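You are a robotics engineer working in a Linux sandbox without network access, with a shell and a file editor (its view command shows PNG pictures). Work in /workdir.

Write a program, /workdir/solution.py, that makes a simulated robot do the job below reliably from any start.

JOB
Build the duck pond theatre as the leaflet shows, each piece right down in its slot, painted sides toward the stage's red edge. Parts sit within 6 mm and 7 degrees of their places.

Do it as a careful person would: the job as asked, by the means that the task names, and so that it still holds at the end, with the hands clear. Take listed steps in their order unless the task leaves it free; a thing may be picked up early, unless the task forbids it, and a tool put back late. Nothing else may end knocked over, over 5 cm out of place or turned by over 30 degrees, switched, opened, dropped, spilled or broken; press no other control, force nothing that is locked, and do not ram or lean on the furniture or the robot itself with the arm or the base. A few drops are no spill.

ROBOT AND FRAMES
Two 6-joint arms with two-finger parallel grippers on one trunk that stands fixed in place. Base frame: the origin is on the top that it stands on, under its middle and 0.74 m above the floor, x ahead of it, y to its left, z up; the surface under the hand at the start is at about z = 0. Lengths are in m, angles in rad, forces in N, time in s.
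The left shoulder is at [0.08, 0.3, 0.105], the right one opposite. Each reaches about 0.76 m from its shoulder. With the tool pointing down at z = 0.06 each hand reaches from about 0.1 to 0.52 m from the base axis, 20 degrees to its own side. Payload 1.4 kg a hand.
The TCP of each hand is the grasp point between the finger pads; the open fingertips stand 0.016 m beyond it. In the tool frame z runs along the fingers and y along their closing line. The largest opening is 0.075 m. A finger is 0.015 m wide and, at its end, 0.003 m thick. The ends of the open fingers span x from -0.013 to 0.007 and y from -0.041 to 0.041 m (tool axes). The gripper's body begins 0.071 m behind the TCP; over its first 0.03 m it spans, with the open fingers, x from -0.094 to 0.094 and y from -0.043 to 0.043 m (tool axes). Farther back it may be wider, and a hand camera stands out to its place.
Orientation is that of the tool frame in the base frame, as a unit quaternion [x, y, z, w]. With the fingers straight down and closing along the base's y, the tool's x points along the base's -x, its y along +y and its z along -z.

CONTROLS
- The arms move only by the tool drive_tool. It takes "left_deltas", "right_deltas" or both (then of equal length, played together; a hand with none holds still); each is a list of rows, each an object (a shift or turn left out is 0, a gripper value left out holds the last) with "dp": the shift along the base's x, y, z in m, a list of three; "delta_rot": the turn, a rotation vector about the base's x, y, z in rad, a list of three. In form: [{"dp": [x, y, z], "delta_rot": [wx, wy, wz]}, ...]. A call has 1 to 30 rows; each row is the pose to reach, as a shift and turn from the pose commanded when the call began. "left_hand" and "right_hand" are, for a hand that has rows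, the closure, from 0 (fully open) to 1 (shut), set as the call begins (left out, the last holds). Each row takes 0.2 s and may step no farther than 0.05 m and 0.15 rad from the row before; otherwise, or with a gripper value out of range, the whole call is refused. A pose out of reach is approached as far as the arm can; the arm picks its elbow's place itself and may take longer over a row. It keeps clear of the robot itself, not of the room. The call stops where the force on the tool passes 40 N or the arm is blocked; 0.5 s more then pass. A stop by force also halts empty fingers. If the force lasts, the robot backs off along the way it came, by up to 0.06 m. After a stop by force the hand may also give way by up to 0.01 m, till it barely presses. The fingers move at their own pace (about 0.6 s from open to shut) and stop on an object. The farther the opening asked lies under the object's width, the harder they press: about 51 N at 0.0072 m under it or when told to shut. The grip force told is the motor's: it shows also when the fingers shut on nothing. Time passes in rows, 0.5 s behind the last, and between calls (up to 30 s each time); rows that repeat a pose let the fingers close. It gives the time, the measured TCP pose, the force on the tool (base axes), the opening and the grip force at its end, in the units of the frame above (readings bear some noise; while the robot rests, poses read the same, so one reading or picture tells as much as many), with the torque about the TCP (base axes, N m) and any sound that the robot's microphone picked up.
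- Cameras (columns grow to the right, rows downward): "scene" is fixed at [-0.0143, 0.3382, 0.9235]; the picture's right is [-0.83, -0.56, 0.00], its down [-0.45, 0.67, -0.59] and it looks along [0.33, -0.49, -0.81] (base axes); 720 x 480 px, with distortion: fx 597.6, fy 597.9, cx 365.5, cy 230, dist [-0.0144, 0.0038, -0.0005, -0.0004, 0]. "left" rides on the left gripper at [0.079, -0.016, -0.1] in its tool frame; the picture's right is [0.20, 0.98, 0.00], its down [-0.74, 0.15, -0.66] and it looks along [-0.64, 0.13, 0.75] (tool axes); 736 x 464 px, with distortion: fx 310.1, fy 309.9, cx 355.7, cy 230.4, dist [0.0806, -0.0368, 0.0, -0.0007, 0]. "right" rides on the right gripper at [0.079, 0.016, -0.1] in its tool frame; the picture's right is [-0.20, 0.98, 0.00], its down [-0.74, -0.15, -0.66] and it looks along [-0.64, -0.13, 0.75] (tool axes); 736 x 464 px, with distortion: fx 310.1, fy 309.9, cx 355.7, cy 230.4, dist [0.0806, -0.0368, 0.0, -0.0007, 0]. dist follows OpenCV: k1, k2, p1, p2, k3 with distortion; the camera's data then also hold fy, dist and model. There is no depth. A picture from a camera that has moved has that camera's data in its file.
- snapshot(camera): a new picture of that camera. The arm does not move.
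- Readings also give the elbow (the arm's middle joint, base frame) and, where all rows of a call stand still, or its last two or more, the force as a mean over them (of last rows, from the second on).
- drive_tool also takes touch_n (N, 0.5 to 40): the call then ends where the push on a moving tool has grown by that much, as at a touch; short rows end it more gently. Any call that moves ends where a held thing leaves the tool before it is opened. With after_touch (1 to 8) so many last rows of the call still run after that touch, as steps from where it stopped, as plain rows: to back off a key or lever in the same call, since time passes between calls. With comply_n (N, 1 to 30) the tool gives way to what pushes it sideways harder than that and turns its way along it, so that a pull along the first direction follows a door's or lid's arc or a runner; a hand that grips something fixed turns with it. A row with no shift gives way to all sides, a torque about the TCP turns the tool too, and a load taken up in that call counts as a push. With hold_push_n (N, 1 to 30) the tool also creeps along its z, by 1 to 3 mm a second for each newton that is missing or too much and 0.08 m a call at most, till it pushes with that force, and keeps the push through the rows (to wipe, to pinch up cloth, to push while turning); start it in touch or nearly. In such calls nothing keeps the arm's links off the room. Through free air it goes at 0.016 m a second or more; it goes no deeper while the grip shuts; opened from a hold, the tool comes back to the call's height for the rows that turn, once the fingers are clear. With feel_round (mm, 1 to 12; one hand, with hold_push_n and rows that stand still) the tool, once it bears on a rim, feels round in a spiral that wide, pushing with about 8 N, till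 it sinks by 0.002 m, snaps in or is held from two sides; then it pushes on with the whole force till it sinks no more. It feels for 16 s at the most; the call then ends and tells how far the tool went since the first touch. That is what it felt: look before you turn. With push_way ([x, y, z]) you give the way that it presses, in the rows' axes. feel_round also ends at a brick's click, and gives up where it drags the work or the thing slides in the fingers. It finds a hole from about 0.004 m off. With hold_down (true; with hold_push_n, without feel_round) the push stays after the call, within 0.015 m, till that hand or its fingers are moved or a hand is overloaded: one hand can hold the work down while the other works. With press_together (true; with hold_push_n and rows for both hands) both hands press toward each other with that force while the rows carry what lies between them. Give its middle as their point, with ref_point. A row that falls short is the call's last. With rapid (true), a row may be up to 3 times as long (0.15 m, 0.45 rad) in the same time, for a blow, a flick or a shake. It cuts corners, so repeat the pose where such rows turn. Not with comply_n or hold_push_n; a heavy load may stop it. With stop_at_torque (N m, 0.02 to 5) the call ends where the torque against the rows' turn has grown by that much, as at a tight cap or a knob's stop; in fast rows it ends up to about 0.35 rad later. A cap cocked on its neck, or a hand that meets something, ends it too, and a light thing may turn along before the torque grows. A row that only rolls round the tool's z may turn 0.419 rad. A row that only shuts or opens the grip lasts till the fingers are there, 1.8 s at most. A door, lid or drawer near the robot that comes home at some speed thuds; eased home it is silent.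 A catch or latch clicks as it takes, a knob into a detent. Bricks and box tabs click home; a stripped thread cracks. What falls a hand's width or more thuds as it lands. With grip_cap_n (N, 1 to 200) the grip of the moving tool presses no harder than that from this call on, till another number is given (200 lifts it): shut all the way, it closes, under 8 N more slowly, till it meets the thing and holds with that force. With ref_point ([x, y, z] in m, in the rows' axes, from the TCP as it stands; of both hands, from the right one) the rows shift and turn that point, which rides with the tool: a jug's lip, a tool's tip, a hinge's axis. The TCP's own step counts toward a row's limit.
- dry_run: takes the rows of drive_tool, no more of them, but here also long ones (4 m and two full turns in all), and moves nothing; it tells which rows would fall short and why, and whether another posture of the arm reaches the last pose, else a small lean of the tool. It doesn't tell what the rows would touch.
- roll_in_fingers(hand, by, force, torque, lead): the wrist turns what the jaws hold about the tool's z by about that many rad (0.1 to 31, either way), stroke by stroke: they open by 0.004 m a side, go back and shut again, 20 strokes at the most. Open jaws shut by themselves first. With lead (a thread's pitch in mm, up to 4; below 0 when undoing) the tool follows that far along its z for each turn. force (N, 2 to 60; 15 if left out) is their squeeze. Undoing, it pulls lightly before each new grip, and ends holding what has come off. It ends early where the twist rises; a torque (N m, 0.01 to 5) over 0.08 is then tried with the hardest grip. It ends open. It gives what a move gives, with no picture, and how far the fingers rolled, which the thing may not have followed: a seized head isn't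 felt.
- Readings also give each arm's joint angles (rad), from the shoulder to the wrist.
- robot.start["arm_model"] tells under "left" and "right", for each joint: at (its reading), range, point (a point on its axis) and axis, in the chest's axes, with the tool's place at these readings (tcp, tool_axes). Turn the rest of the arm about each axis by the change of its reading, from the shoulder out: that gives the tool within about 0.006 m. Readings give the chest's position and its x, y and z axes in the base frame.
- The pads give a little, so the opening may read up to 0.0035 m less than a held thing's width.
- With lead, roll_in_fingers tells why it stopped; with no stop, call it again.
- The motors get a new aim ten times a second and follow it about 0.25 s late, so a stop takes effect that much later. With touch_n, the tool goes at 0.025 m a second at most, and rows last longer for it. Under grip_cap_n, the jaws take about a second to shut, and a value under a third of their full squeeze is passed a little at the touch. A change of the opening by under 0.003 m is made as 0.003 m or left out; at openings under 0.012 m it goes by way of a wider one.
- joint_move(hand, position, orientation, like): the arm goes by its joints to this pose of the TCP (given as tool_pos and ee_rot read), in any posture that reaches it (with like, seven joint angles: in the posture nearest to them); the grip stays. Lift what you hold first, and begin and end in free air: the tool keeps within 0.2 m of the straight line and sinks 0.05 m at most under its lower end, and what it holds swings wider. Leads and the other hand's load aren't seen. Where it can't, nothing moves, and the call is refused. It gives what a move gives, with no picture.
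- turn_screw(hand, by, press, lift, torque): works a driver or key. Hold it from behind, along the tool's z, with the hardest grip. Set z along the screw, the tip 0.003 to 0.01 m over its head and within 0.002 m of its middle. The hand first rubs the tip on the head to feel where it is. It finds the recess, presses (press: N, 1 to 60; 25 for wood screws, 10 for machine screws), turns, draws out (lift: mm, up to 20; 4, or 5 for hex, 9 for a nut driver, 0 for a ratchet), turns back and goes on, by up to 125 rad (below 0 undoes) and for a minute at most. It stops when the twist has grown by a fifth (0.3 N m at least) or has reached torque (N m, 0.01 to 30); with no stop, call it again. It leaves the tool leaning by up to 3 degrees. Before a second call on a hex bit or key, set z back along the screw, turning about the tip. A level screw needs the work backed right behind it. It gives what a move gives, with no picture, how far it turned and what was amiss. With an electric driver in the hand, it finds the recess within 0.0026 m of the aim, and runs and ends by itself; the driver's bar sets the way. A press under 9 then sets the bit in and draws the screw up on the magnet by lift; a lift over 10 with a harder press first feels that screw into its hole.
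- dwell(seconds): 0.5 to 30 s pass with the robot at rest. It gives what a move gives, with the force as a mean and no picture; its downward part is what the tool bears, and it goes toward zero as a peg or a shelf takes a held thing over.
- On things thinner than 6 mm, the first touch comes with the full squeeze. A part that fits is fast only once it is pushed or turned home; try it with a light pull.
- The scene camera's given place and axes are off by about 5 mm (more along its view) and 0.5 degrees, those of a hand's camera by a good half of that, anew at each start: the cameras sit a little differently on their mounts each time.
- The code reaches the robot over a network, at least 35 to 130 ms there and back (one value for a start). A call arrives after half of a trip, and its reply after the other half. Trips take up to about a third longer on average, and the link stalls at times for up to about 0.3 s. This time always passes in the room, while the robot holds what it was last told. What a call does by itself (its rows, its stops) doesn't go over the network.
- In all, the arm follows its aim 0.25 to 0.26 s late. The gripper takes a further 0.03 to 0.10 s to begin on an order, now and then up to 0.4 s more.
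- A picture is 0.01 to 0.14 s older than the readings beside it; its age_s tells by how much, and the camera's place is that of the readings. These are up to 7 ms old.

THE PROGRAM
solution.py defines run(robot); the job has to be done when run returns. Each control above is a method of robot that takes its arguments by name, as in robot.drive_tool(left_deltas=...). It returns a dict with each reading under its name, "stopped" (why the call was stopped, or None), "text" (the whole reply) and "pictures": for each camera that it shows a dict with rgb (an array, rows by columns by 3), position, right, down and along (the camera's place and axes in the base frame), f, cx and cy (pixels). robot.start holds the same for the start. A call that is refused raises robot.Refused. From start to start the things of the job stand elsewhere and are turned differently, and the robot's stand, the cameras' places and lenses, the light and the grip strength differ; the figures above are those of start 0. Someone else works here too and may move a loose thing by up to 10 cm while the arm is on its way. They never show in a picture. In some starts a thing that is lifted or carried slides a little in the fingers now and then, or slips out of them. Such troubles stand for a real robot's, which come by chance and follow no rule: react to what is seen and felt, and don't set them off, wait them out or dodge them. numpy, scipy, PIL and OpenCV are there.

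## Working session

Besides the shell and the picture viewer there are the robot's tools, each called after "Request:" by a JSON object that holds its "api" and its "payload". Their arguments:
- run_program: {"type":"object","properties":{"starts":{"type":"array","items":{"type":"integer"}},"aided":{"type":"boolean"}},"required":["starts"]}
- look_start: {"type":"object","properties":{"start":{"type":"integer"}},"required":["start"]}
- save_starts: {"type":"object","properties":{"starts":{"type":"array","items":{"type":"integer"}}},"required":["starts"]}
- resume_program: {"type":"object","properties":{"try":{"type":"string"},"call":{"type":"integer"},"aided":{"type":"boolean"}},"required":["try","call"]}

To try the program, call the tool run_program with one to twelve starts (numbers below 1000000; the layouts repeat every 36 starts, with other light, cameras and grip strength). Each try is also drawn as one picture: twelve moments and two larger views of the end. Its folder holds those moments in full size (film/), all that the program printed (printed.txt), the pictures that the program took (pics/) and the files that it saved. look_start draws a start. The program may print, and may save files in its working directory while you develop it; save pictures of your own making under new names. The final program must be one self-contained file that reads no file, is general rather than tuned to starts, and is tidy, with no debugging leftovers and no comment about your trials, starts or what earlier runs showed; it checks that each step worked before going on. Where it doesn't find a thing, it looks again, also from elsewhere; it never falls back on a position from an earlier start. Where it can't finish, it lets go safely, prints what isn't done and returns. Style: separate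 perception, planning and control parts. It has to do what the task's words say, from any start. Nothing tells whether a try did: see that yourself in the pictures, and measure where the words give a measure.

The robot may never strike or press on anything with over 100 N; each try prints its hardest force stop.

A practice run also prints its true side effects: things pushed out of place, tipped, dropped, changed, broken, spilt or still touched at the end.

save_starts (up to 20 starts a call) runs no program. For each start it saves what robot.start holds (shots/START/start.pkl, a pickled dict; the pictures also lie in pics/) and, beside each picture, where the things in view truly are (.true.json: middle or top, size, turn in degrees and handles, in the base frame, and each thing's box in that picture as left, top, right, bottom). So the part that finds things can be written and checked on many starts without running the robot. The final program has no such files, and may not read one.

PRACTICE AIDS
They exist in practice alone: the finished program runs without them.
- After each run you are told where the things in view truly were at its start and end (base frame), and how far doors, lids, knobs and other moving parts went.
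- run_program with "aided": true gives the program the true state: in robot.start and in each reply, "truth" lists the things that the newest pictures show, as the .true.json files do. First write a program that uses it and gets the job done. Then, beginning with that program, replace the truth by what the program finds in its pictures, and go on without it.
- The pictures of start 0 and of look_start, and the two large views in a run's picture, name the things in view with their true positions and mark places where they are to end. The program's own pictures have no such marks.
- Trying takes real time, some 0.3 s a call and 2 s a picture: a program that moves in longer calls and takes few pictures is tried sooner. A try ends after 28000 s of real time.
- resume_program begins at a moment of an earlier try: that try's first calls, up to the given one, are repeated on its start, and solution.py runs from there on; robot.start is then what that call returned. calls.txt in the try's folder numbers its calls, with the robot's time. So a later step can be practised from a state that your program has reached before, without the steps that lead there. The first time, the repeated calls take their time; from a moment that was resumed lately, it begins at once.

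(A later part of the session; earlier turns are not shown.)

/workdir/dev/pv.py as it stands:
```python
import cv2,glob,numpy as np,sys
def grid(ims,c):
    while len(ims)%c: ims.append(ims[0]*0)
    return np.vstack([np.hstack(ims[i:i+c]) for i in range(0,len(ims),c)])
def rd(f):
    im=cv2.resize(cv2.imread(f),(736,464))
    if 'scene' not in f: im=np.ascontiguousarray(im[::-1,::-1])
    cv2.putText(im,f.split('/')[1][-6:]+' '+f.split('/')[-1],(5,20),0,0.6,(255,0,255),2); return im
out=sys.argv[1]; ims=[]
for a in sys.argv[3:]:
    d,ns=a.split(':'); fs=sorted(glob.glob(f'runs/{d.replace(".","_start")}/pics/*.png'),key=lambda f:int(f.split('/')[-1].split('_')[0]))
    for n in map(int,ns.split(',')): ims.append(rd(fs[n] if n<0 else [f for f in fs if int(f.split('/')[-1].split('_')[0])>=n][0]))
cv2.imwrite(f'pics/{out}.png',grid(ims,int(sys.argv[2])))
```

```bash
cd /workdir; python3 dev/pv.py a 2 033.972010:157,159,167,168; sed -n '155,180p' runs/033_start972010/calls.txt | tr '\n' ';'; for n in 157 159 167; do cat runs/033_start972010/pics/${n}_right.json | cut -c1-150; echo; done; sed -n '/^class Grasp/,/^def choose_steadying/p' src/p7_plan.py
```

```text
155 354.9 s snapshot;156 356.8 s dwell;157 362.1 s drive_tool;158 362.2 s snapshot;159 365.4 s drive_tool;160 365.5 s snapshot;161 368.9 s drive_tool;162 370.9 s drive_tool;163 372.5 s drive_tool;164 376.1 s drive_tool;165 382.8 s drive_tool;166 383.8 s drive_tool;167 391.6 s drive_tool;168 392.3 s drive_tool;169 398.7 s drive_tool;170 398.8 s snapshot;171 399.1 s snapshot;172 403.8 s drive_tool;173 403.8 s snapshot;174 405.5 s drive_tool;175 412.6 s drive_tool;176 414.4 s drive_tool;177 420.4 s drive_tool;178 420.4 s snapshot;179 421.0 s snapshot;180 425.7 s drive_tool;{"position": [0.5156, -0.3117, 0.1525], "right":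 [-0.9951, 0.0917, 0.0365], "down": [0.098, 0.8726, 0.4785], "along": [0.012, 0.4798, -0.8773], "f": 3

{"position": [0.5184, -0.3677, 0.1432], "right": [-0.9963, 0.075, 0.0432], "down": [0.0857, 0.7864, 0.6118], "along": [0.0119, 0.6132, -0.7899], "f": 

{"position": [0.5145, -0.3913, 0.1859], "right": [-0.9935, 0.1038, 0.0466], "down": [0.1135, 0.8692, 0.4813], "along": [0.0094, 0.4835, -0.8753], "f":

class Grasp:
    """A hand, the tool's pose in the frame of the piece that it takes, and the piece's width there. If it takes
    the piece from the other hand, the offer is that arm's joint angles."""
    OPENING, RELEASE = 0.010, 0.005

    def __init__(self, hand, tool, width, opening=OPENING):
        self.hand, self.tool, self.width, self.open_gap, self.offer = hand, tool, width, width + opening, None
        self.by_faces = abs(tool[0, 1]) > 0.7

    @property
    def plane(self):
        """A point and the normal of the plane that lies midway between the pinched sides of the piece."""
        if self.by_faces:
            return np.zeros(3), np.eye(3)[0]
        return carry(self.tool, FINGERTIP), unit(self.tool[:3, 1] * (0, 1, 1))

    def aim(self, place, planned):
        """The tool's pose for a piece that is found a little off the planned place. Fingers that go for its edges
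        need not turn with it."""
        return pose((place @ self.tool)[:3, 3], ((place if self.by_faces else planned) @ self.tool)[:3, :3])


def thickness(piece):
    return piece.shape.handle.high[2] - piece.shape.handle.low[2]


Pinches = collections.namedtuple("Pinches", "tools marks width")


def face_pinches(piece):
    """Poses of the tool that pinch the piece by its faces, with a mark for how well each holds it."""
    solid = piece.shape.handle
    step = np.clip((solid.high - solid.low)[:2] / 12, 0.003, 0.011)
    middle = (solid.high + solid.low) / 2
    offsets = [np.arange(-int(h / s), int(h / s) + 1) * s for h, s in zip((solid.high - solid.low)[:2] / 2, step)]
    spots = np.array([(middle[2], middle[0] + y, middle[1] + z) for y in offsets[0] for z in offsets[1]])
    tools, marks = [], []
    for side, tilt in itertools.product((1, -1), np.radians(np.arange(-170, 181, 10))):
        axes = about(0, tilt) @ np.array([[0, side, 0], [side, 0, 0], [0, 0, -1]])
        frames = pose(spots - axes @ PINCH, axes)
        cover = (solid.distance(carry(frames, PAD)) < -0.0008).mean(1)
        roots = carry(frames, [(x, 0, -0.055) for x in np.linspace(-0.09, 0.005, 12)])
        kept = (cover > 0.45) & (piece.shape.distance(roots).min(1) > 0)
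        mark = 4 * np.minimum(cover, 0.85) - 14 * np.abs(spots[:, 1]) - 3 * spots[:, 2] - 0.3 * min(tilt ** 2, 2)
        tools.append(frames[kept])
        marks.append(mark[kept])
    return Pinches(np.concatenate(tools), np.concatenate(marks), thickness(piece))


def askew(pinches):
    """The same pinches with the fingers leaning toward either face, which a loose piece follows as they shut."""
    leans = pose(PINCH, about(0, np.array([-0.25, -0.12, 0.12, 0.25]))) @ pose(-PINCH)
    marks = (pinches.marks - [[1], [0], [0], [1]]).ravel()
    return Pinches(np.concatenate([pinches.tools @ lean for lean in leans]), marks, pinches.width)


def edge_pinches(piece, rng, count=130):
    """Sets of poses in which the fingertips pinch a lying piece from above by two opposite edges."""
    solid, down = piece.shape.solids[0], np.array([-np.sign(piece.pose[2, 0]), 0, 0])
    depth = solid.high[2] - solid.low[2]
    rim = np.insert(solid.outline, 0, solid.low[2] + depth / 2, 1)
    points, ways, _ = sampled(zip(rim, np.roll(rim, -1, 0)), 0.003)
    spans, normals = points - points[:, None], np.cross(ways, (1, 0, 0))
    widths, facing = np.linalg.norm(spans, axis=2), (unit(spans) * normals).sum(2)
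    facing = np.minimum(facing, facing.T)
    pairs = np.argwhere((facing > 0.93) & (widths > 0.01) & (widths < 0.06))
    flips, skews, tilts, reaches = np.array(list(itertools.product(
        (0, np.pi), np.linspace(-0.3, 0.3, 7), np.linspace(-0.8, 0.8, 9), np.array([0.2, 0.5, 0.75]) * depth))).T
    for first, second in rng.permutation(pairs)[:count]:
        middle, across, width = (points[first] + points[second]) / 2, unit(spans[first, second]), widths[first, second]
        axes = np.c_[np.cross(across, down), across, down] @ about(2, flips) @ about(0, skews) @ about(1, tilts)
        tips = middle + np.outer(reaches - depth / 2 - 0.005 * np.abs(np.sin(tilts)), down)
        bites = reaches - width / 2 * np.abs(skews)
        marks = (100 * facing[first, second] - 120 * abs(middle[1]) + 600 * np.minimum(bites, 0.008)
                 - 6 * np.abs(skews) - 3 * np.abs(tilts))
        yield Pinches(pose(tips - axes @ FINGERTIP, axes)[bites > 0.002], marks[bites > 0.002], width)


class Station:
    """Where a hand takes a piece, or leaves it in its seat, with a mark for how well each grasp suits that."""

    def __init__(self, world, piece, hand, pinches, room, play, at_seat):
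        rise, (tools, _, width) = piece.part.gate + 0.005, pinches
        places = [world.goal(piece) @ piece.part.way_in(height) if at_seat else shifted(piece.pose, height * UP)
                  for height in (0, rise)]
        self.tools, self.room, self.exits = places[0] @ tools, room, {}
        gap = width + (Grasp.RELEASE if at_seat else Grasp.OPENING)
        self.open = Space(world, hand, gap, without=[piece], alone=True)
        shut = Space(world, hand, width, without=[piece], alone=True)
        if at_seat:
            self.open.near_seat(piece, play)
            shut.near_seat(piece, play)
        low, high = (shut.solve(place @ tools) for place in places)
        margins = np.minimum(shut.margin(low), shut.margin(high))
        self.marks = np.full(len(tools), -np.inf)
        self.open.LEAST_MARGIN = shut.LEAST_MARGIN = 0.03 + 12 * room
        reached = np.flatnonzero(margins > shut.LEAST_MARGIN)
        for batch in np.array_split(reached, len(reached) // 200 + 1) if len(reached) else ():
            least = self.open.clearance(low[batch])
            batch, least = batch[least > room], least[least > room]
            least = np.minimum(least, shut.clearance(high[batch]))
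            marks = 7 * np.minimum(margins[batch], 0.2) + 400 * np.minimum(least, 0.005)
            self.marks[batch] = np.where(least > room, marks, -np.inf)
        self.open.bodies.append(Body(piece.shape, places[0]))

    def has_exit(self, index):
        if index not in self.exits:
            out, least = self.open.way_out(self.tools[index])
            self.exits[index] = out is not None and least > min(self.room - 0.001, 0.001)
        return self.exits[index]


def can_set_in(world, piece):
    """Whether the hand that holds the piece can bring it to its seat as it is held now."""
    if not world.is_pinched(piece):
        return False
    held = Pinches(inverse(world.belief[piece.name])[None], 0, thickness(piece))
    return np.isfinite(Station(world, piece, world.holder(piece), held, -0.0015, SLOT_PLAY, True).marks[0])


def find_offer(world, piece, give, take, rng):
    """Joint angles at which one hand holds the piece out for the other, or None."""
    grasps, radii, berth = (give, take), CHAINS[give.hand].radii, CHAINS[give.hand].berth
    giver = Space(world, give.hand, give.open_gap, piece, inverse(give.tool), alone=True)
    taker = Space(world, take.hand, take.open_gap, without=[piece], alone=True)
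    spots = carry(world.trunk.pose, rng.uniform((0.15, -0.2, 0.18), (0.45, 0.2, 0.45), (6000, 3)))
    frames = pose(spots, Rotation.from_quat(rng.normal(size=(len(spots), 4))).as_matrix())
    for _ in range(4):
        margins = np.min([space.margin(space.solve(frames @ grasp.tool @ pose((0, 0, back))))
                          for space, grasp in zip((giver, taker), grasps) for back in (0, -0.05)], 0)
        order = np.argsort(frames[:, 2, 3] - 2 * np.minimum(margins, 0.25))[:60]
        frames, margins = frames[order[margins[order] > 0]], margins[order[margins[order] > 0]]
        if len(frames) == 0:
            return None
        q = giver.solve(frames @ give.tool), taker.solve(frames @ take.tool)
        read = [world.read_balls(grasp.hand, angles, grasp.open_gap) for grasp, angles in zip(grasps, q)]
        room = np.min([giver.clearance(q[0]) - 0.022, taker.clearance(q[1]) - 0.022, 0.1 * margins,
                       between(giver.balls(q[0]), radii, taker.balls(q[1]), berth),
                       between(read[0], radii, read[1], berth)], 0)
        best = np.argsort(-room)[:15]
        for k in best[room[best] > 0.008][:2]:
            offered, widest = [Body(piece.shape, frames[k])], max(give.open_gap, take.open_gap)
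            sides = [Space(world, grasp.hand, grasp.open_gap, without=[piece], extra=offered, alone=True)
                     .beside(rival[k], widest) for grasp, rival in zip(grasps, q[::-1])]
            if all(side.way_out(frames[k] @ grasp.tool)[1] > 0.002 for side, grasp in zip(sides, grasps)):
                return q[0][k]
        frames = np.repeat(frames[best], 100, 0)
        frames = pose(frames[:, :3, 3] + rng.normal(0, 0.03, (len(frames), 3)),
                      Rotation.from_rotvec(rng.normal(0, 0.2, (len(frames), 3))).as_matrix() @ frames[:, :3, :3])
    return None


def rooms_between(firsts, seconds):
    """For each pair of grasps from the two lists, about how far apart the hands are while both hold the piece."""
    chain = CHAINS[firsts[0].hand]
    few = np.r_[0:len(chain.hand):5, -9:-5]
    a, b = (np.array([carry(grasp.tool, CHAINS[grasp.hand].hand_balls(grasp.open_gap)[few]) for grasp in grasps])
            for grasps in (firsts, seconds))
    radii = chain.hand[few, 3]
    gaps = (cdist(balls, b.reshape(-1, 3)).reshape(len(few), len(b), -1) - radii[:, None, None] for balls in a)
    return np.array([(gap.min(0) - radii).min(1) for gap in gaps]) - 0.01


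class GraspPlanner:
    """Finds the shortest chain of grasps, from hand to hand, that takes a piece to its seat."""

    def __init__(self, world, piece, rng, room, play):
        self.world, self.piece, self.rng, self.holder = world, piece, rng, world.holder(piece)
        self.faces = face_pinches(piece)
        self.station = functools.partial(Station, world, piece, room=room, play=play)
        self.goals = {hand: self.station(hand, self.faces, at_seat=True) for hand in HANDS}

    def direct(self):
        """A grasp that serves from where the piece stands to its seat."""
        starts = {hand: self.station(hand, self.faces, at_seat=False) for hand in HANDS if not self.holder}
        options = []
        for hand, start in starts.items():
            marks = self.faces.marks + np.minimum(start.marks, self.goals[hand].marks)
            options += [(marks[k], hand, k) for k in np.flatnonzero(np.isfinite(marks))]
        for _, hand, k in sorted(options, reverse=True)[:60]:
            if starts[hand].has_exit(k) and self.goals[hand].has_exit(k):
                return Grasp(hand, self.faces.tools[k], self.faces.width)
        return None

    def indirect(self, *choices):
        """The next grasp of the best chain with one or two changes of hand. A piece that is not held yet
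        is taken by one of these sets of pinches."""
        if self.holder:
            held = Grasp(self.holder, inverse(self.world.belief[self.piece.name]), self.world.belief.gaps[self.holder])
            held.mark, held.has_exit = 0, lambda: True
            firsts = {self.holder: [held]}
        else:
            firsts = {hand: [] for hand in HANDS}
            for hand, pinches in itertools.product(HANDS, choices):
                station = self.station(hand, pinches, at_seat=False)
                firsts[hand] += self._some(hand, pinches, station, 400 // len(choices))
        lasts = {hand: self._some(hand, self.faces, self.goals[hand], 80) for hand in HANDS}
        short = [chain for hand in firsts for chain in self._chains(firsts[hand], lasts[other(hand)])]
        long = (chain for hand in firsts
                for chain in self._chains(firsts[hand], self._some(other(hand), self.faces, None, 300), lasts[hand]))
        for chains in (short, long):
            chains = (grasps for _, grasps in sorted(chains, key=lambda chain: -chain[0])
                      if grasps[0].has_exit() and grasps[-1].has_exit())
            for grasps in itertools.islice(chains, 15):
                offers = (find_offer(self.world, self.piece, *pair, self.rng) for pair in zip(grasps, grasps[1:]))
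                grasps[1].offer = next(offers)
                if grasps[1].offer is not None and all(offer is not None for offer in offers):
                    return grasps[1] if self.holder else grasps[0]
        return None

    def _some(self, hand, pinches, station, count):
        """A varied choice among the pinches that suit a station, or among all."""
        marks, grasps = pinches.marks + (station.marks if station else 0), []
        for k in np.argsort(-marks - 1.5 * self.rng.gumbel(size=len(marks)))[:min(count, np.isfinite(marks).sum())]:
            grasps.append(Grasp(hand, pinches.tools[k], pinches.width))
            grasps[-1].mark, grasps[-1].has_exit = marks[k], functools.partial(Station.has_exit, station, k)
        return grasps

    def _chains(self, firsts, seconds, thirds=None):
        """For each second grasp, a first and perhaps a third that go well with it, and the chain's mark."""
        sides = [firsts] if thirds is None else [firsts, thirds]
        if not seconds or not all(sides):
            return []
        marks, partners = np.array([grasp.mark for grasp in seconds]), []
        for side in sides:
            rooms = rooms_between(seconds, side)
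            fits = np.where(rooms > 0.005, 150 * np.minimum(rooms, 0.035), -np.inf) + [grasp.mark for grasp in side]
            fits = fits + 0.4 * self.rng.gumbel(size=fits.shape)
            marks = marks + fits.max(1)
            partners.append([side[k] for k in fits.argmax(1)])
        return [(mark, (first, second, *third))
                for mark, second, first, *third in zip(marks, seconds, *partners) if np.isfinite(mark)]


def choose_grasp(world, piece, rng):
    """The next grasp on the piece's way: roomy rather than tight, by one hand rather than by two, and square
    on its faces rather than askew or by its edges."""
    planners = []
    for room, play in ((0.0025, 0), (0.001, SLOT_PLAY / 3), (0.0005, 0.8 * SLOT_PLAY)):
        planners.append(GraspPlanner(world, piece, rng, room, play))
        if grasp := planners[-1].direct():
            return grasp
    faces = planners[0].faces
    for choices in [[faces]] + world.is_loose(piece) * [[askew(faces)], list(edge_pinches(piece, rng))]:
        if grasp := planners[0].indirect(*choices) or planners[2].indirect(*choices):
            return grasp
    return None


def bites_well(world, piece, grasp):
    """Whether both fingers get half way down the edges of a lying piece before one stands on something."""
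    tool, space = piece.pose @ grasp.tool, Space(world, grasp.hand, grasp.open_gap, without=[piece], alone=True)
    tips = carry(shifted(tool, -space.depth(tool) * UP), FINGERTIP + np.outer((1, -1), (0, grasp.width / 2, 0)))
    return (carry(inverse(piece.pose), tips)[:, 0] * piece.pose[2, 0] < 0).all()


def choose_shove(world, piece, rng):
    """For a piece that lies beside a step: open fingers over its edges, and the least shift along their closing line
    after which they sink well deeper. None if there is no such."""
    options = []
    for (tools, marks, width), hand in itertools.product(list(edge_pinches(piece, rng)), HANDS):
        tools = shifted(tools, 0.004 * piece.pose[2, :3])
        station = Station(world, piece, hand, Pinches(tools, marks, width), 0.0005, 0, False)
        marks = 0.15 * marks + station.marks + 2 * np.abs(tools[:, 0, 2]) + rng.gumbel(size=len(marks)) / 2
        options += [(marks[k], station, k, Grasp(hand, tools[k], width)) for k in np.flatnonzero(np.isfinite(marks))]
    for _, station, k, grasp in sorted(options, key=lambda option: -option[0])[:400]:
        tool, space = station.tools[k], Space(world, grasp.hand, grasp.open_gap, without=[piece], alone=True)
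        for way in np.outer((1, -1), unit(tool[:3, 1] * (1, 1, 0))):
            depths = np.array([space.depth(shifted(tool, step * way)) for step in np.arange(0, 0.025, 0.003)])
            for step in np.flatnonzero(depths[:-3] > depths[0] + 0.005)[:1]:
                if depths[:step + 4].all() and station.has_exit(k):
                    return grasp, 0.003 * step * way
    return None


def choose_drag(world, piece, grasp):
    """A piece that is lifted by its edges far from its middle swings down. This tells the shift that brings its middle
    toward where the fingers have room, or None if there is no need or no way."""
    tool, space = piece.pose @ grasp.tool, Space(world, grasp.hand, grasp.open_gap, without=[piece], alone=True)
    shift = (carry(tool, FINGERTIP) - piece.middle) * (1, 1, 0)
    free = np.minimum.accumulate(space.clearance(space.line(shifted(tool, 0.002 * UP), shift))) > 0
    return free.mean() * shift if free.mean() > 0.3 and np.linalg.norm(shift) > 0.05 else None


def choose_steadying(world, piece):
```

View /workdir/pics/a.png

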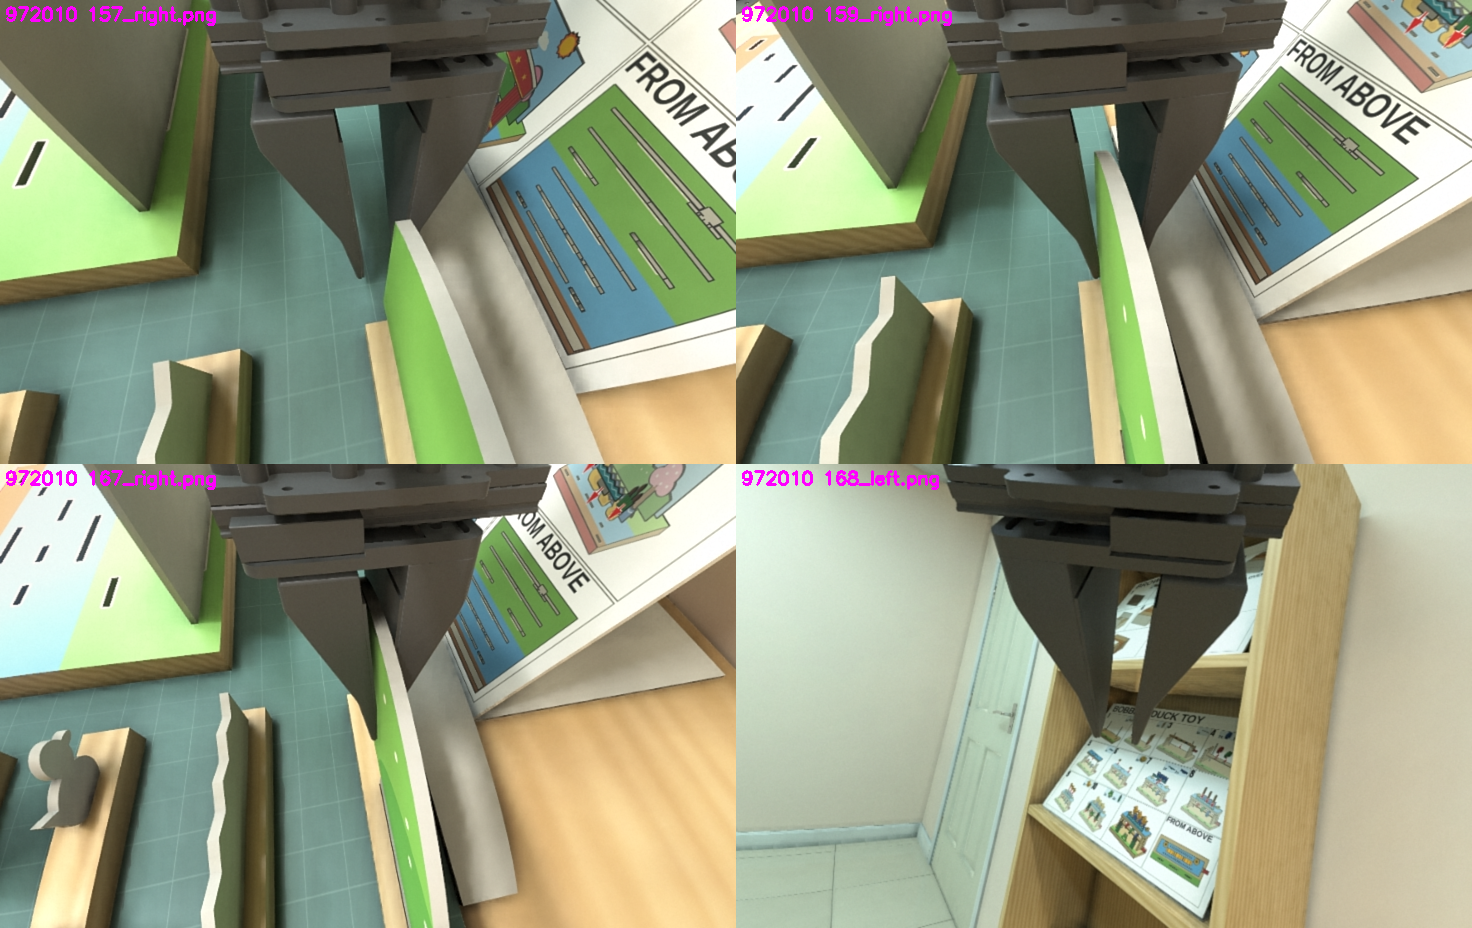

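```bash
cd /workdir && cmp solution.py dev/final_033.py && wc -l src/*.py && cat src/p6_eyes.py
```

```text
    21 src/p0_head.py
   267 src/p1_geometry.py
   184 src/p2_kit.py
   135 src/p3_robot.py
   290 src/p4_edges.py
   184 src/p4b_finder.py
   154 src/p5_belief.py
   372 src/p6_eyes.py
   534 src/p7_plan.py
   166 src/p8_control.py
   562 src/p9_job.py
  2869 total
# ======================================================================================
# Perception: the world as seen
# ======================================================================================


class Thing(Body):
    """A loose body, known to the belief by its name. Left to itself it rests with one of these leans."""

    def __init__(self, name, shape, leans, part=None):
        super().__init__(shape, np.eye(4))
        self.name, self.part, self.rests, self.lost = name, part, about(1, leans), False

    @property
    def middle(self):
        return carry(self.pose, (self.shape.low + self.shape.high) / 2)

    def outline(self, count):
        """So many points on its edges, in the board's frame."""
        return carry(self.pose, self.shape.some(count))


class World:
    """The board, the stage, the pieces and the room, in the board's frame."""
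    IN_SLOT = spread(0.0002, 0.0005, 0.0002, 0.003, 0.012, 0.008)
    TIPPED = spread(0.0002, 0.0005, 0.0004, 0.003, 0.04, 0.008)
    BRUSHED = spread(0.0006, 0.0006, 0, 0, 0, 0.004)

    def __init__(self):
        self.belief, kit = Belief(), kit_list()
        self.board, self.trunk = Body(board_shape(), np.eye(4)), Body(trunk_shape(), np.eye(4))
        self.rooms = {lost: Body(room_shape(lost), np.eye(4)) for lost in (False, True)}
        self.stage = Thing("stage", stage_shape(kit), [0])
        self.leaflet = Thing("leaflet", leaflet_shape(), [LEAFLET_LEAN])
        self.pieces = {part.name: Thing(part.name, part.shape, [np.pi / 2, -np.pi / 2] + [0] * part.stands, part)
                       for part in kit}
        self.things = [self.stage, self.leaflet, *self.pieces.values()]
        self.belief.reset("stage", 4 * self.BRUSHED, np.eye(4))
        self.belief.reset("leaflet", self.BRUSHED, pose((0.24, 0, 0), self.leaflet.rests[0]))
        self.leaflet.lost = True
        for part in kit:
            self.belief.reset(part.name, self.IN_SLOT + (4 * self.BRUSHED if part.rests_on else 0), part.rack)

    def update(self):
        self.trunk.pose = inverse(self.belief["board"])
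        for thing in self.things:
            thing.pose = self.belief.where(thing.name)

    def bodies(self):
        self.update()
        return [self.board] + [thing for thing in self.things if not thing.lost]

    def obstacles(self):
        """A lost thing counts where it was last thought to be."""
        self.update()
        return [self.rooms[self.leaflet.lost], self.trunk, self.board] + self.things

    def is_loose(self, thing):
        """Whether it is neither held nor in a slot."""
        racked = (thing.part and not thing.part.stands
                  and (np.abs(difference(thing.pose, thing.part.rack)) < [0.008] * 3 + [0.15] * 3).all())
        return not racked and self.belief.carriers[thing.name] is None

    def vagueness(self, thing, shift):
        """The covariance of a loose thing whose points are about so far off."""
        size, tilts = np.linalg.norm(thing.shape.high - thing.shape.low), thing.part is not None
        levers = np.linalg.norm((thing.shape.high - thing.shape.low) * (1 - np.eye(3)), axis=1)
        turns = spread(0, 0, 0, *(2 * shift / levers))
        axes = block_diag(np.eye(3), thing.pose[:3, :3])
        covariance = spread(shift, shift, 0.4 * shift * tilts, 0, 0, 2 * shift / size) + tilts * axes @ turns @ axes.T
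        return swung(covariance, thing.pose[:3, 3] - thing.middle)

    def is_built_in(self, body):
        return body in self.pieces.values() and not body.lost and "stage" in self.belief.lineage(body.name)

    def touchy(self, piece):
        """The piece and those built in that tip at a touch."""
        return [each for each in self.pieces.values()
                if self.is_built_in(each) and (each is piece or each.shape.high[2] > 0.1 or each.part.rests_on)]

    def leaning(self, piece, lean):
        """The piece's seat when it, or what bears it, leans forward by this angle in the stage."""
        foot = pose((piece.part.seat[0, 3], 0, STAGE_TOP * MM))
        return self.belief.where("stage") @ foot @ pose(rotation=about(1, -lean)) @ inverse(foot) @ piece.part.seat

    def giving_way(self, body, piece, play):
        """The body as it stands once a hand at the piece's seat has brushed it aside in its slot."""
        side = np.sign(piece.part.seat[0, 3] - body.part.seat[0, 3]) if self.is_built_in(body) else 0
        return Body(body.shape, self.leaning(body, side * play)) if side else body

    def holder(self, piece):
        return self.belief.carriers[piece.name] if self.belief.carriers[piece.name] in HANDS else None

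    def is_pinched(self, piece):
        """Whether a hand holds it by its faces."""
        return self.holder(piece) and abs(self.belief[piece.name][1, 0]) > 0.7

    def is_possible(self, thing):
        """Whether it can be at its pose: not in the place of another piece, which may look the same,
        and between the fingers if it is held."""
        others = [piece for piece in self.pieces.values() if piece is not thing and not piece.lost]
        if any(np.linalg.norm(piece.middle - thing.middle) < 0.008 for piece in others):
            return False
        hand = self.holder(thing)
        return not hand or thing.shape.distance(carry(inverse(thing.pose) @ self.belief.tool(hand), PAD)).min() < 0.01

    def held_by(self, hand):
        return next((piece for piece in self.pieces.values() if self.holder(piece) == hand), None)

    def bearers(self, piece):
        return [self.pieces[name] for name in piece.part.rests_on]

    def riders(self, piece):
        return [rider for rider in self.pieces.values()
                if self.belief.carriers[rider.name] == piece.name and not rider.lost]

    def goal(self, piece):
        """Where the piece belongs, given how the stage and the pieces that are to bear it stand now."""
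        seat = piece.part.seat
        goal, bearers = self.belief.where("stage") @ seat, self.bearers(piece)
        places = [self.belief.where(bearer.name) @ inverse(bearer.part.seat) for bearer in bearers]
        if len(bearers) == 1:
            return pose((*(places[0] @ seat)[:2, 3], goal[2, 3]), goal[:3, :3])
        if len(bearers) == 2:
            ends = [carry(place, (*bearer.part.seat[:2, 3], seat[2, 3])) for place, bearer in zip(places, bearers)]
            across = ends[0] - ends[1]
            return pose((*np.mean(ends, 0)[:2], goal[2, 3]), about(2, np.arctan2(-across[0], across[1])))
        return goal

    def usual_places(self, thing):
        if thing is self.leaflet:
            return [pose((0.235, y, 0), thing.rests[0]) for y in np.arange(-0.12, 0.121, 0.02)]
        return [thing.pose] + ([thing.part.rack, self.goal(thing)] if thing.part else [])

    def suppose(self, thing, frame, doubt):
        """Takes a thing to be at a pose in the board's frame; a loose one within about this distance."""
        self.belief.reset(thing.name, self.TIPPED, frame)
        if thing.part and self.is_seated(thing):
            carrier = thing.part.carrier
            self.belief.reset(thing.name, self.TIPPED, inverse(self.belief.frame(carrier)) @ frame, carrier)
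        self.update()
        if self.is_loose(thing):
            self.belief.renew(thing.name, self.vagueness(thing, doubt))

    def offsets(self, piece):
        """How far the two ends of the piece's tabs are from where they belong."""
        ends = np.array([(0, 1, 0), (0, -1, 0)]) * piece.part.span
        return carry(self.belief.where(piece.name), ends) - carry(self.goal(piece), ends)

    def standoff(self, piece):
        """How far a piece that is to hang on its bearer is behind that, at the tip of its hook."""
        on_bearer = inverse(self.belief.where(piece.part.rests_on[0])) @ self.belief.where(piece.name)
        return carry(on_bearer, (0, 0, -HOOK_LENGTH * MM))[0]

    def landmarks(self, piece):
        """What a camera should see while the piece goes in: the piece here and in its seat, and the ends of that."""
        span, drop = piece.part.span, 0.03 * bool(piece.part.rests_on)
        across, heights = np.add.outer((-span, span), (-0.005, 0.005)).ravel(), np.array([2, 4, 6, 8]) * MM - drop
        ends = itertools.product([-0.012], across, heights)
        return np.vstack([piece.outline(15), carry(self.goal(piece), np.vstack([piece.shape.some(20), *ends]))])

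    def height(self, piece):
        return self.offsets(piece)[:, 2].max()

    def is_seated(self, piece, height=0.002):
        slant = np.linalg.norm(difference(self.belief.where(piece.name), self.goal(piece))[3:])
        return (np.abs(self.offsets(piece)) < (0.003, 0.003, height)).all() and slant < 0.11

    def overhang(self, piece):
        """How far leaning has taken the middle of a seated piece from its place."""
        middle = (piece.shape.low + piece.shape.high) / 2
        return abs(carry(inverse(self.leaning(piece, 0)) @ self.belief.where(piece.name), middle)[0] - middle[0])

    def is_done(self, piece):
        return self.is_built_in(piece) and self.is_seated(piece) and self.overhang(piece) < 0.0048

    def unfinished(self):
        """The pieces that are not yet right: a held one first, then in the leaflet's order."""
        self.update()
        pieces = [piece for piece in self.pieces.values() if not self.is_done(piece)]
        return sorted(pieces, key=lambda piece: not self.holder(piece))

    def jolt(self, thing):
        """The covariance of the jump that a thing makes when it slides in the fingers or is knocked."""
        if self.holder(thing):
            return self.belief.slip(thing.name, spread(0.005, 0, 0.005, 0, 0.07, 0))
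        if self.is_loose(thing):
            return self.vagueness(thing, 0.005)
        return spread(0.0005, 0.001, 0.004, 0.04, 0.03, 0.01)

    def arm_balls(self, hand, q=None, gap=None):
        """The balls that fill an arm, as it stands or at other joint angles."""
        q = self.belief.joints(hand) if q is None else q
        return carry(self.belief.stand(hand), CHAINS[hand].balls(q, gap or self.belief.gaps[hand]))

    def read_balls(self, hand, q, gap=None):
        """The same balls in the base frame, where the robot takes them to be from its readings."""
        return CHAINS[hand].balls(q - self.belief.joint_errors(hand, q, np.zeros(6)), gap or self.belief.gaps[hand])


Finding = collections.namedtuple("Finding", "merit pose plain")


class Eyes:
    """Takes pictures and corrects the belief by them."""
    CAMERA_NOISE = spread([0.0001] * 3, [0.0007] * 3)
    PIECE_NOISE = spread([0.00008] * 3, [0.0008] * 3)
    FAIR, LEAD = 0.45, 4

    def __init__(self, robot, world):
        self.robot, self.world, self.belief = robot, world, world.belief
        self.rng, self.last_view = np.random.default_rng(0), None

    def view(self, camera):
        view = View(self.robot.snapshot(camera=camera)["pictures"][camera])
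        view.camera, view.jolts, self.last_view = camera, {}, view
        return view

    def place(self, view):
        """Gives the view its camera's pose and marks what the arms hide."""
        view.pose, view.fingers = self.belief.where(view.camera), []
        view.cover[:] = np.inf
        for hand, chain in CHAINS.items():
            solid = np.ones(len(chain.radii), bool)
            if view.camera != "scene":
                solid[:len(chain.hand)] = chain.hand[:, 2] < (-0.05 if hand == view.camera else -0.04)
                view.fingers += finger_bodies(self.belief.tool(hand), self.belief.gaps[hand])
            balls = self.world.arm_balls(hand)
            solid &= np.linalg.norm(balls - view.pose[:3, 3], axis=1) > chain.radii + 0.03
            view.cover_with(balls[solid], chain.radii[solid] + (0.005 if hand == view.camera else 0.008))

    def fit(self, view, targets, jolts):
        """Fits the targets to a view, allowing that some of them have made jumps of these sizes."""
        self.place(view)
        scene, things = self.world.bodies(), [target for target in targets if target is not self.world.board]
        rates = self.belief.rates([view.camera] + [thing.name for thing in things])
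        covariance = self.belief.covariance.copy()
        for thing, size in jolts.items():
            block = self.belief.blocks[thing.name]
            covariance[block, block] += size ** 2 * self.world.jolt(thing)
        prior = rates @ covariance @ rates.T + block_diag(self.CAMERA_NOISE, *[self.PIECE_NOISE] * len(things))
        fit = Fit([view], targets, scene, [view, *things], prior)
        fit.hunt(self.rng)
        fit.refine().reject([thing for thing in things if not self.world.is_possible(thing)])
        fit.evidence, fit.supports = (covariance, rates, prior), {target: fit.support(target) for target in targets}
        fit.leads = {target: fit.lead(target) for target in targets}
        fit.merit = sum((count * share + 6) / (count + 12) for count, share in fit.supports.values())
        for thing in jolts:
            cost = 0.05 + 4 / (fit.supports[thing][0] + 12) if self.world.holder(thing) else 0.2
            fit.merit -= cost if fit.leads[thing] > self.LEAD else np.inf
        fit.jolts = jolts
        REPORT(fit, 0)
        return fit

    def best_fit(self, view, targets):
        """The plain fit, or one in which targets that fit poorly have jumped, if they fit well then."""
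        best = self.fit(view, targets, {})
        for target, size in itertools.product(sorted(targets, key=best.leads.get), (1, 2.5)):
            count, share = best.supports[target]
            loose = target is not self.world.board
            enough = 60 if target is self.world.stage else 20
            good = 0.85 if loose and self.world.holder(target) else 0.68
            if count > enough and share < good:
                jolts = {**best.jolts, target: size} if loose else best.jolts
                best = max(best, self.fit(view, targets, jolts), key=lambda fit: fit.merit)
        best.jolts and SAY("jolted", *[thing.name for thing in best.jolts])
        return best

    def take_in(self, fit):
        self.belief.covariance, fit.views[0].jolts = fit.evidence[0], fit.jolts
        self.belief.absorb(*fit.evidence[1:], fit.root @ fit.state, fit.covariance())
        self.world.update()

    def examine(self, view, *things):
        """Corrects the belief by a picture, unless the camera itself seems out of place.
        Tells of each thing that shows clearly enough whether it was there."""
        board, stage = self.world.board, self.world.stage
        targets, sight = list(dict.fromkeys([board] + [stage] * (not stage.lost) + list(things))), {}
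        while targets:
            best = self.best_fit(view, targets)
            seen = [target for target in targets if best.leads[target] > self.LEAD]
            anchored = board in seen or (stage in seen and stage not in best.jolts)
            if (board in sight or stage in sight) and not anchored:
                break
            missed = [target for target in targets if best.leads[target] < -self.LEAD * (8 if target is stage else 1)]
            if not missed:
                if seen:
                    self.take_in(best)
                sight.update(dict.fromkeys(seen, True))
                break
            worst = min(missed, key=lambda target: best.supports[target][1])
            sight[worst] = False
            targets.remove(worst)
        self.place(view)
        self.world.update()
        return sight

    def find(self, views, thing):
        """Looks for a thing all over some pictures and at its usual places. Tells those in which it is plain."""
        def trial(frame, doubt):
            world.suppose(thing, frame, doubt)
            rates = self.belief.rates([thing.name])
            prior = rates @ self.belief.covariance @ rates.T + self.PIECE_NOISE
            fit = Fit(views, [thing], scene + [thing], [thing], prior)
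            fit.hunt(self.rng)
            fit.refine().reject([] if world.is_possible(thing) else [thing])
            count, share = fit.support()
            colours = finder.score(thing.pose[None])[0] if finder else 1
            SAY("proposal", thing.name, count, share, colours, thing.middle * 1000, turn_vector(thing.pose) * 57.3)
            plain = [view for view in views if fit.lead(view=view) > self.LEAD]
            return Finding(count * (share - self.FAIR) * np.clip(colours / 0.08, 0, 1), thing.pose, plain)

        world, last, thing.lost = self.world, thing.pose, True
        scene = [body for body in world.bodies() if not (thing is world.stage and world.is_built_in(body))]
        ground = Ground([world.board, world.stage][:1 + bool(thing.part)])
        finder = None if thing is world.leaflet else Finder(views, thing.shape, scene, ground, self.rng)
        proposals = finder.proposals(thing.rests, 0.06 * bool(thing.part), 4) if finder else []
        guesses = itertools.product(world.usual_places(thing) + proposals, (0.003, 0.007))
        best = max(itertools.starmap(trial, guesses), key=lambda finding: finding.merit)
        for doubt in (0.002, 0.004) * 3:
            best = max(best, trial(best.pose, doubt), key=lambda finding: finding.merit)
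        thing.lost = best.merit < self.LEAD
        world.suppose(thing, last if thing.lost else best.pose, 0.002)
        return [] if thing.lost else best.plain

    def find_swung(self, view, piece):
        """Looks for a held piece at all the angles that it may have swung to. Tells whether it was there."""
        def trial(angle):
            self.belief.reset(piece.name, World.IN_SLOT, pose(PINCH, about(1, angle)) @ pose(-PINCH) @ grip, hand)
            self.belief.let_slip(piece.name, spread(0.006, 0.001, 0.006, 0.04, 0.1, 0.04))
            return self.fit(view, [self.world.board, piece], {}).leads[piece]

        hand, grip = self.world.holder(piece), self.belief[piece.name]
        lead, angle = max((trial(angle), angle) for angle in np.linspace(-3, 3, 41))
        trial(angle if lead > self.LEAD else 0)
        SAY("swung", lead, angle)
        return self.examine(view, piece).get(piece)

    def calibrate_mount(self, hand):
        """Finds where the camera sits on the hand from the outline of the fingers."""
        view, name = self.view(hand), (hand, "mount")
        fingers, chain = finger_bodies(np.eye(4), self.belief.gaps[hand]), CHAINS[hand]
        prior = self.belief.doubt(name) + 4 * self.CAMERA_NOISE
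        best = None
        for _ in range(3):
            view.pose = self.belief[name]
            rear = chain.hand[:, 2] < -0.04
            view.cover_with(chain.hand_balls(self.belief.gaps[hand])[rear][:-7], chain.hand[rear, 3][:-7] + 0.01)
            fit = Fit([view], fingers, fingers, [view], prior)
            fit.hunt(self.rng)
            fit.refine()
            if best is None or fit.support()[1] > best.support()[1]:
                best = fit
            if best.support()[1] > 0.8:
                break
        REPORT(best, 0)
        if best.support()[1] > 0.55:
            rates = np.eye(len(self.belief.state))[self.belief.blocks[name]]
            self.belief.absorb(rates, prior, best.root @ best.state, best.covariance())
        return best.support()[1] > 0.55

    def find_board(self, camera):
        """Finds the board anywhere on the table: by its colours in the pictures of all cameras, then by its edges
        in the picture of this one."""
        views = {name: self.view(name) for name in ("scene", *HANDS)}
        self.belief.reset("scene", spread([0.006] * 3, [0.009] * 3), views["scene"].told)
        self.belief.reset("board", np.zeros((6, 6)), np.eye(4))
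        for view in views.values():
            self.place(view)
        frame = Ground([self.world.board, self.world.stage]).seek(views.values())
        SAY("board", frame[:3, 3] * 1000, turn_vector(frame)[2])
        self.belief.reset("board", spread(0.01, 0.01, 0.002, 0, 0, 0.025), frame)
        return self.examine(views[camera]).get(self.world.board, False)
```

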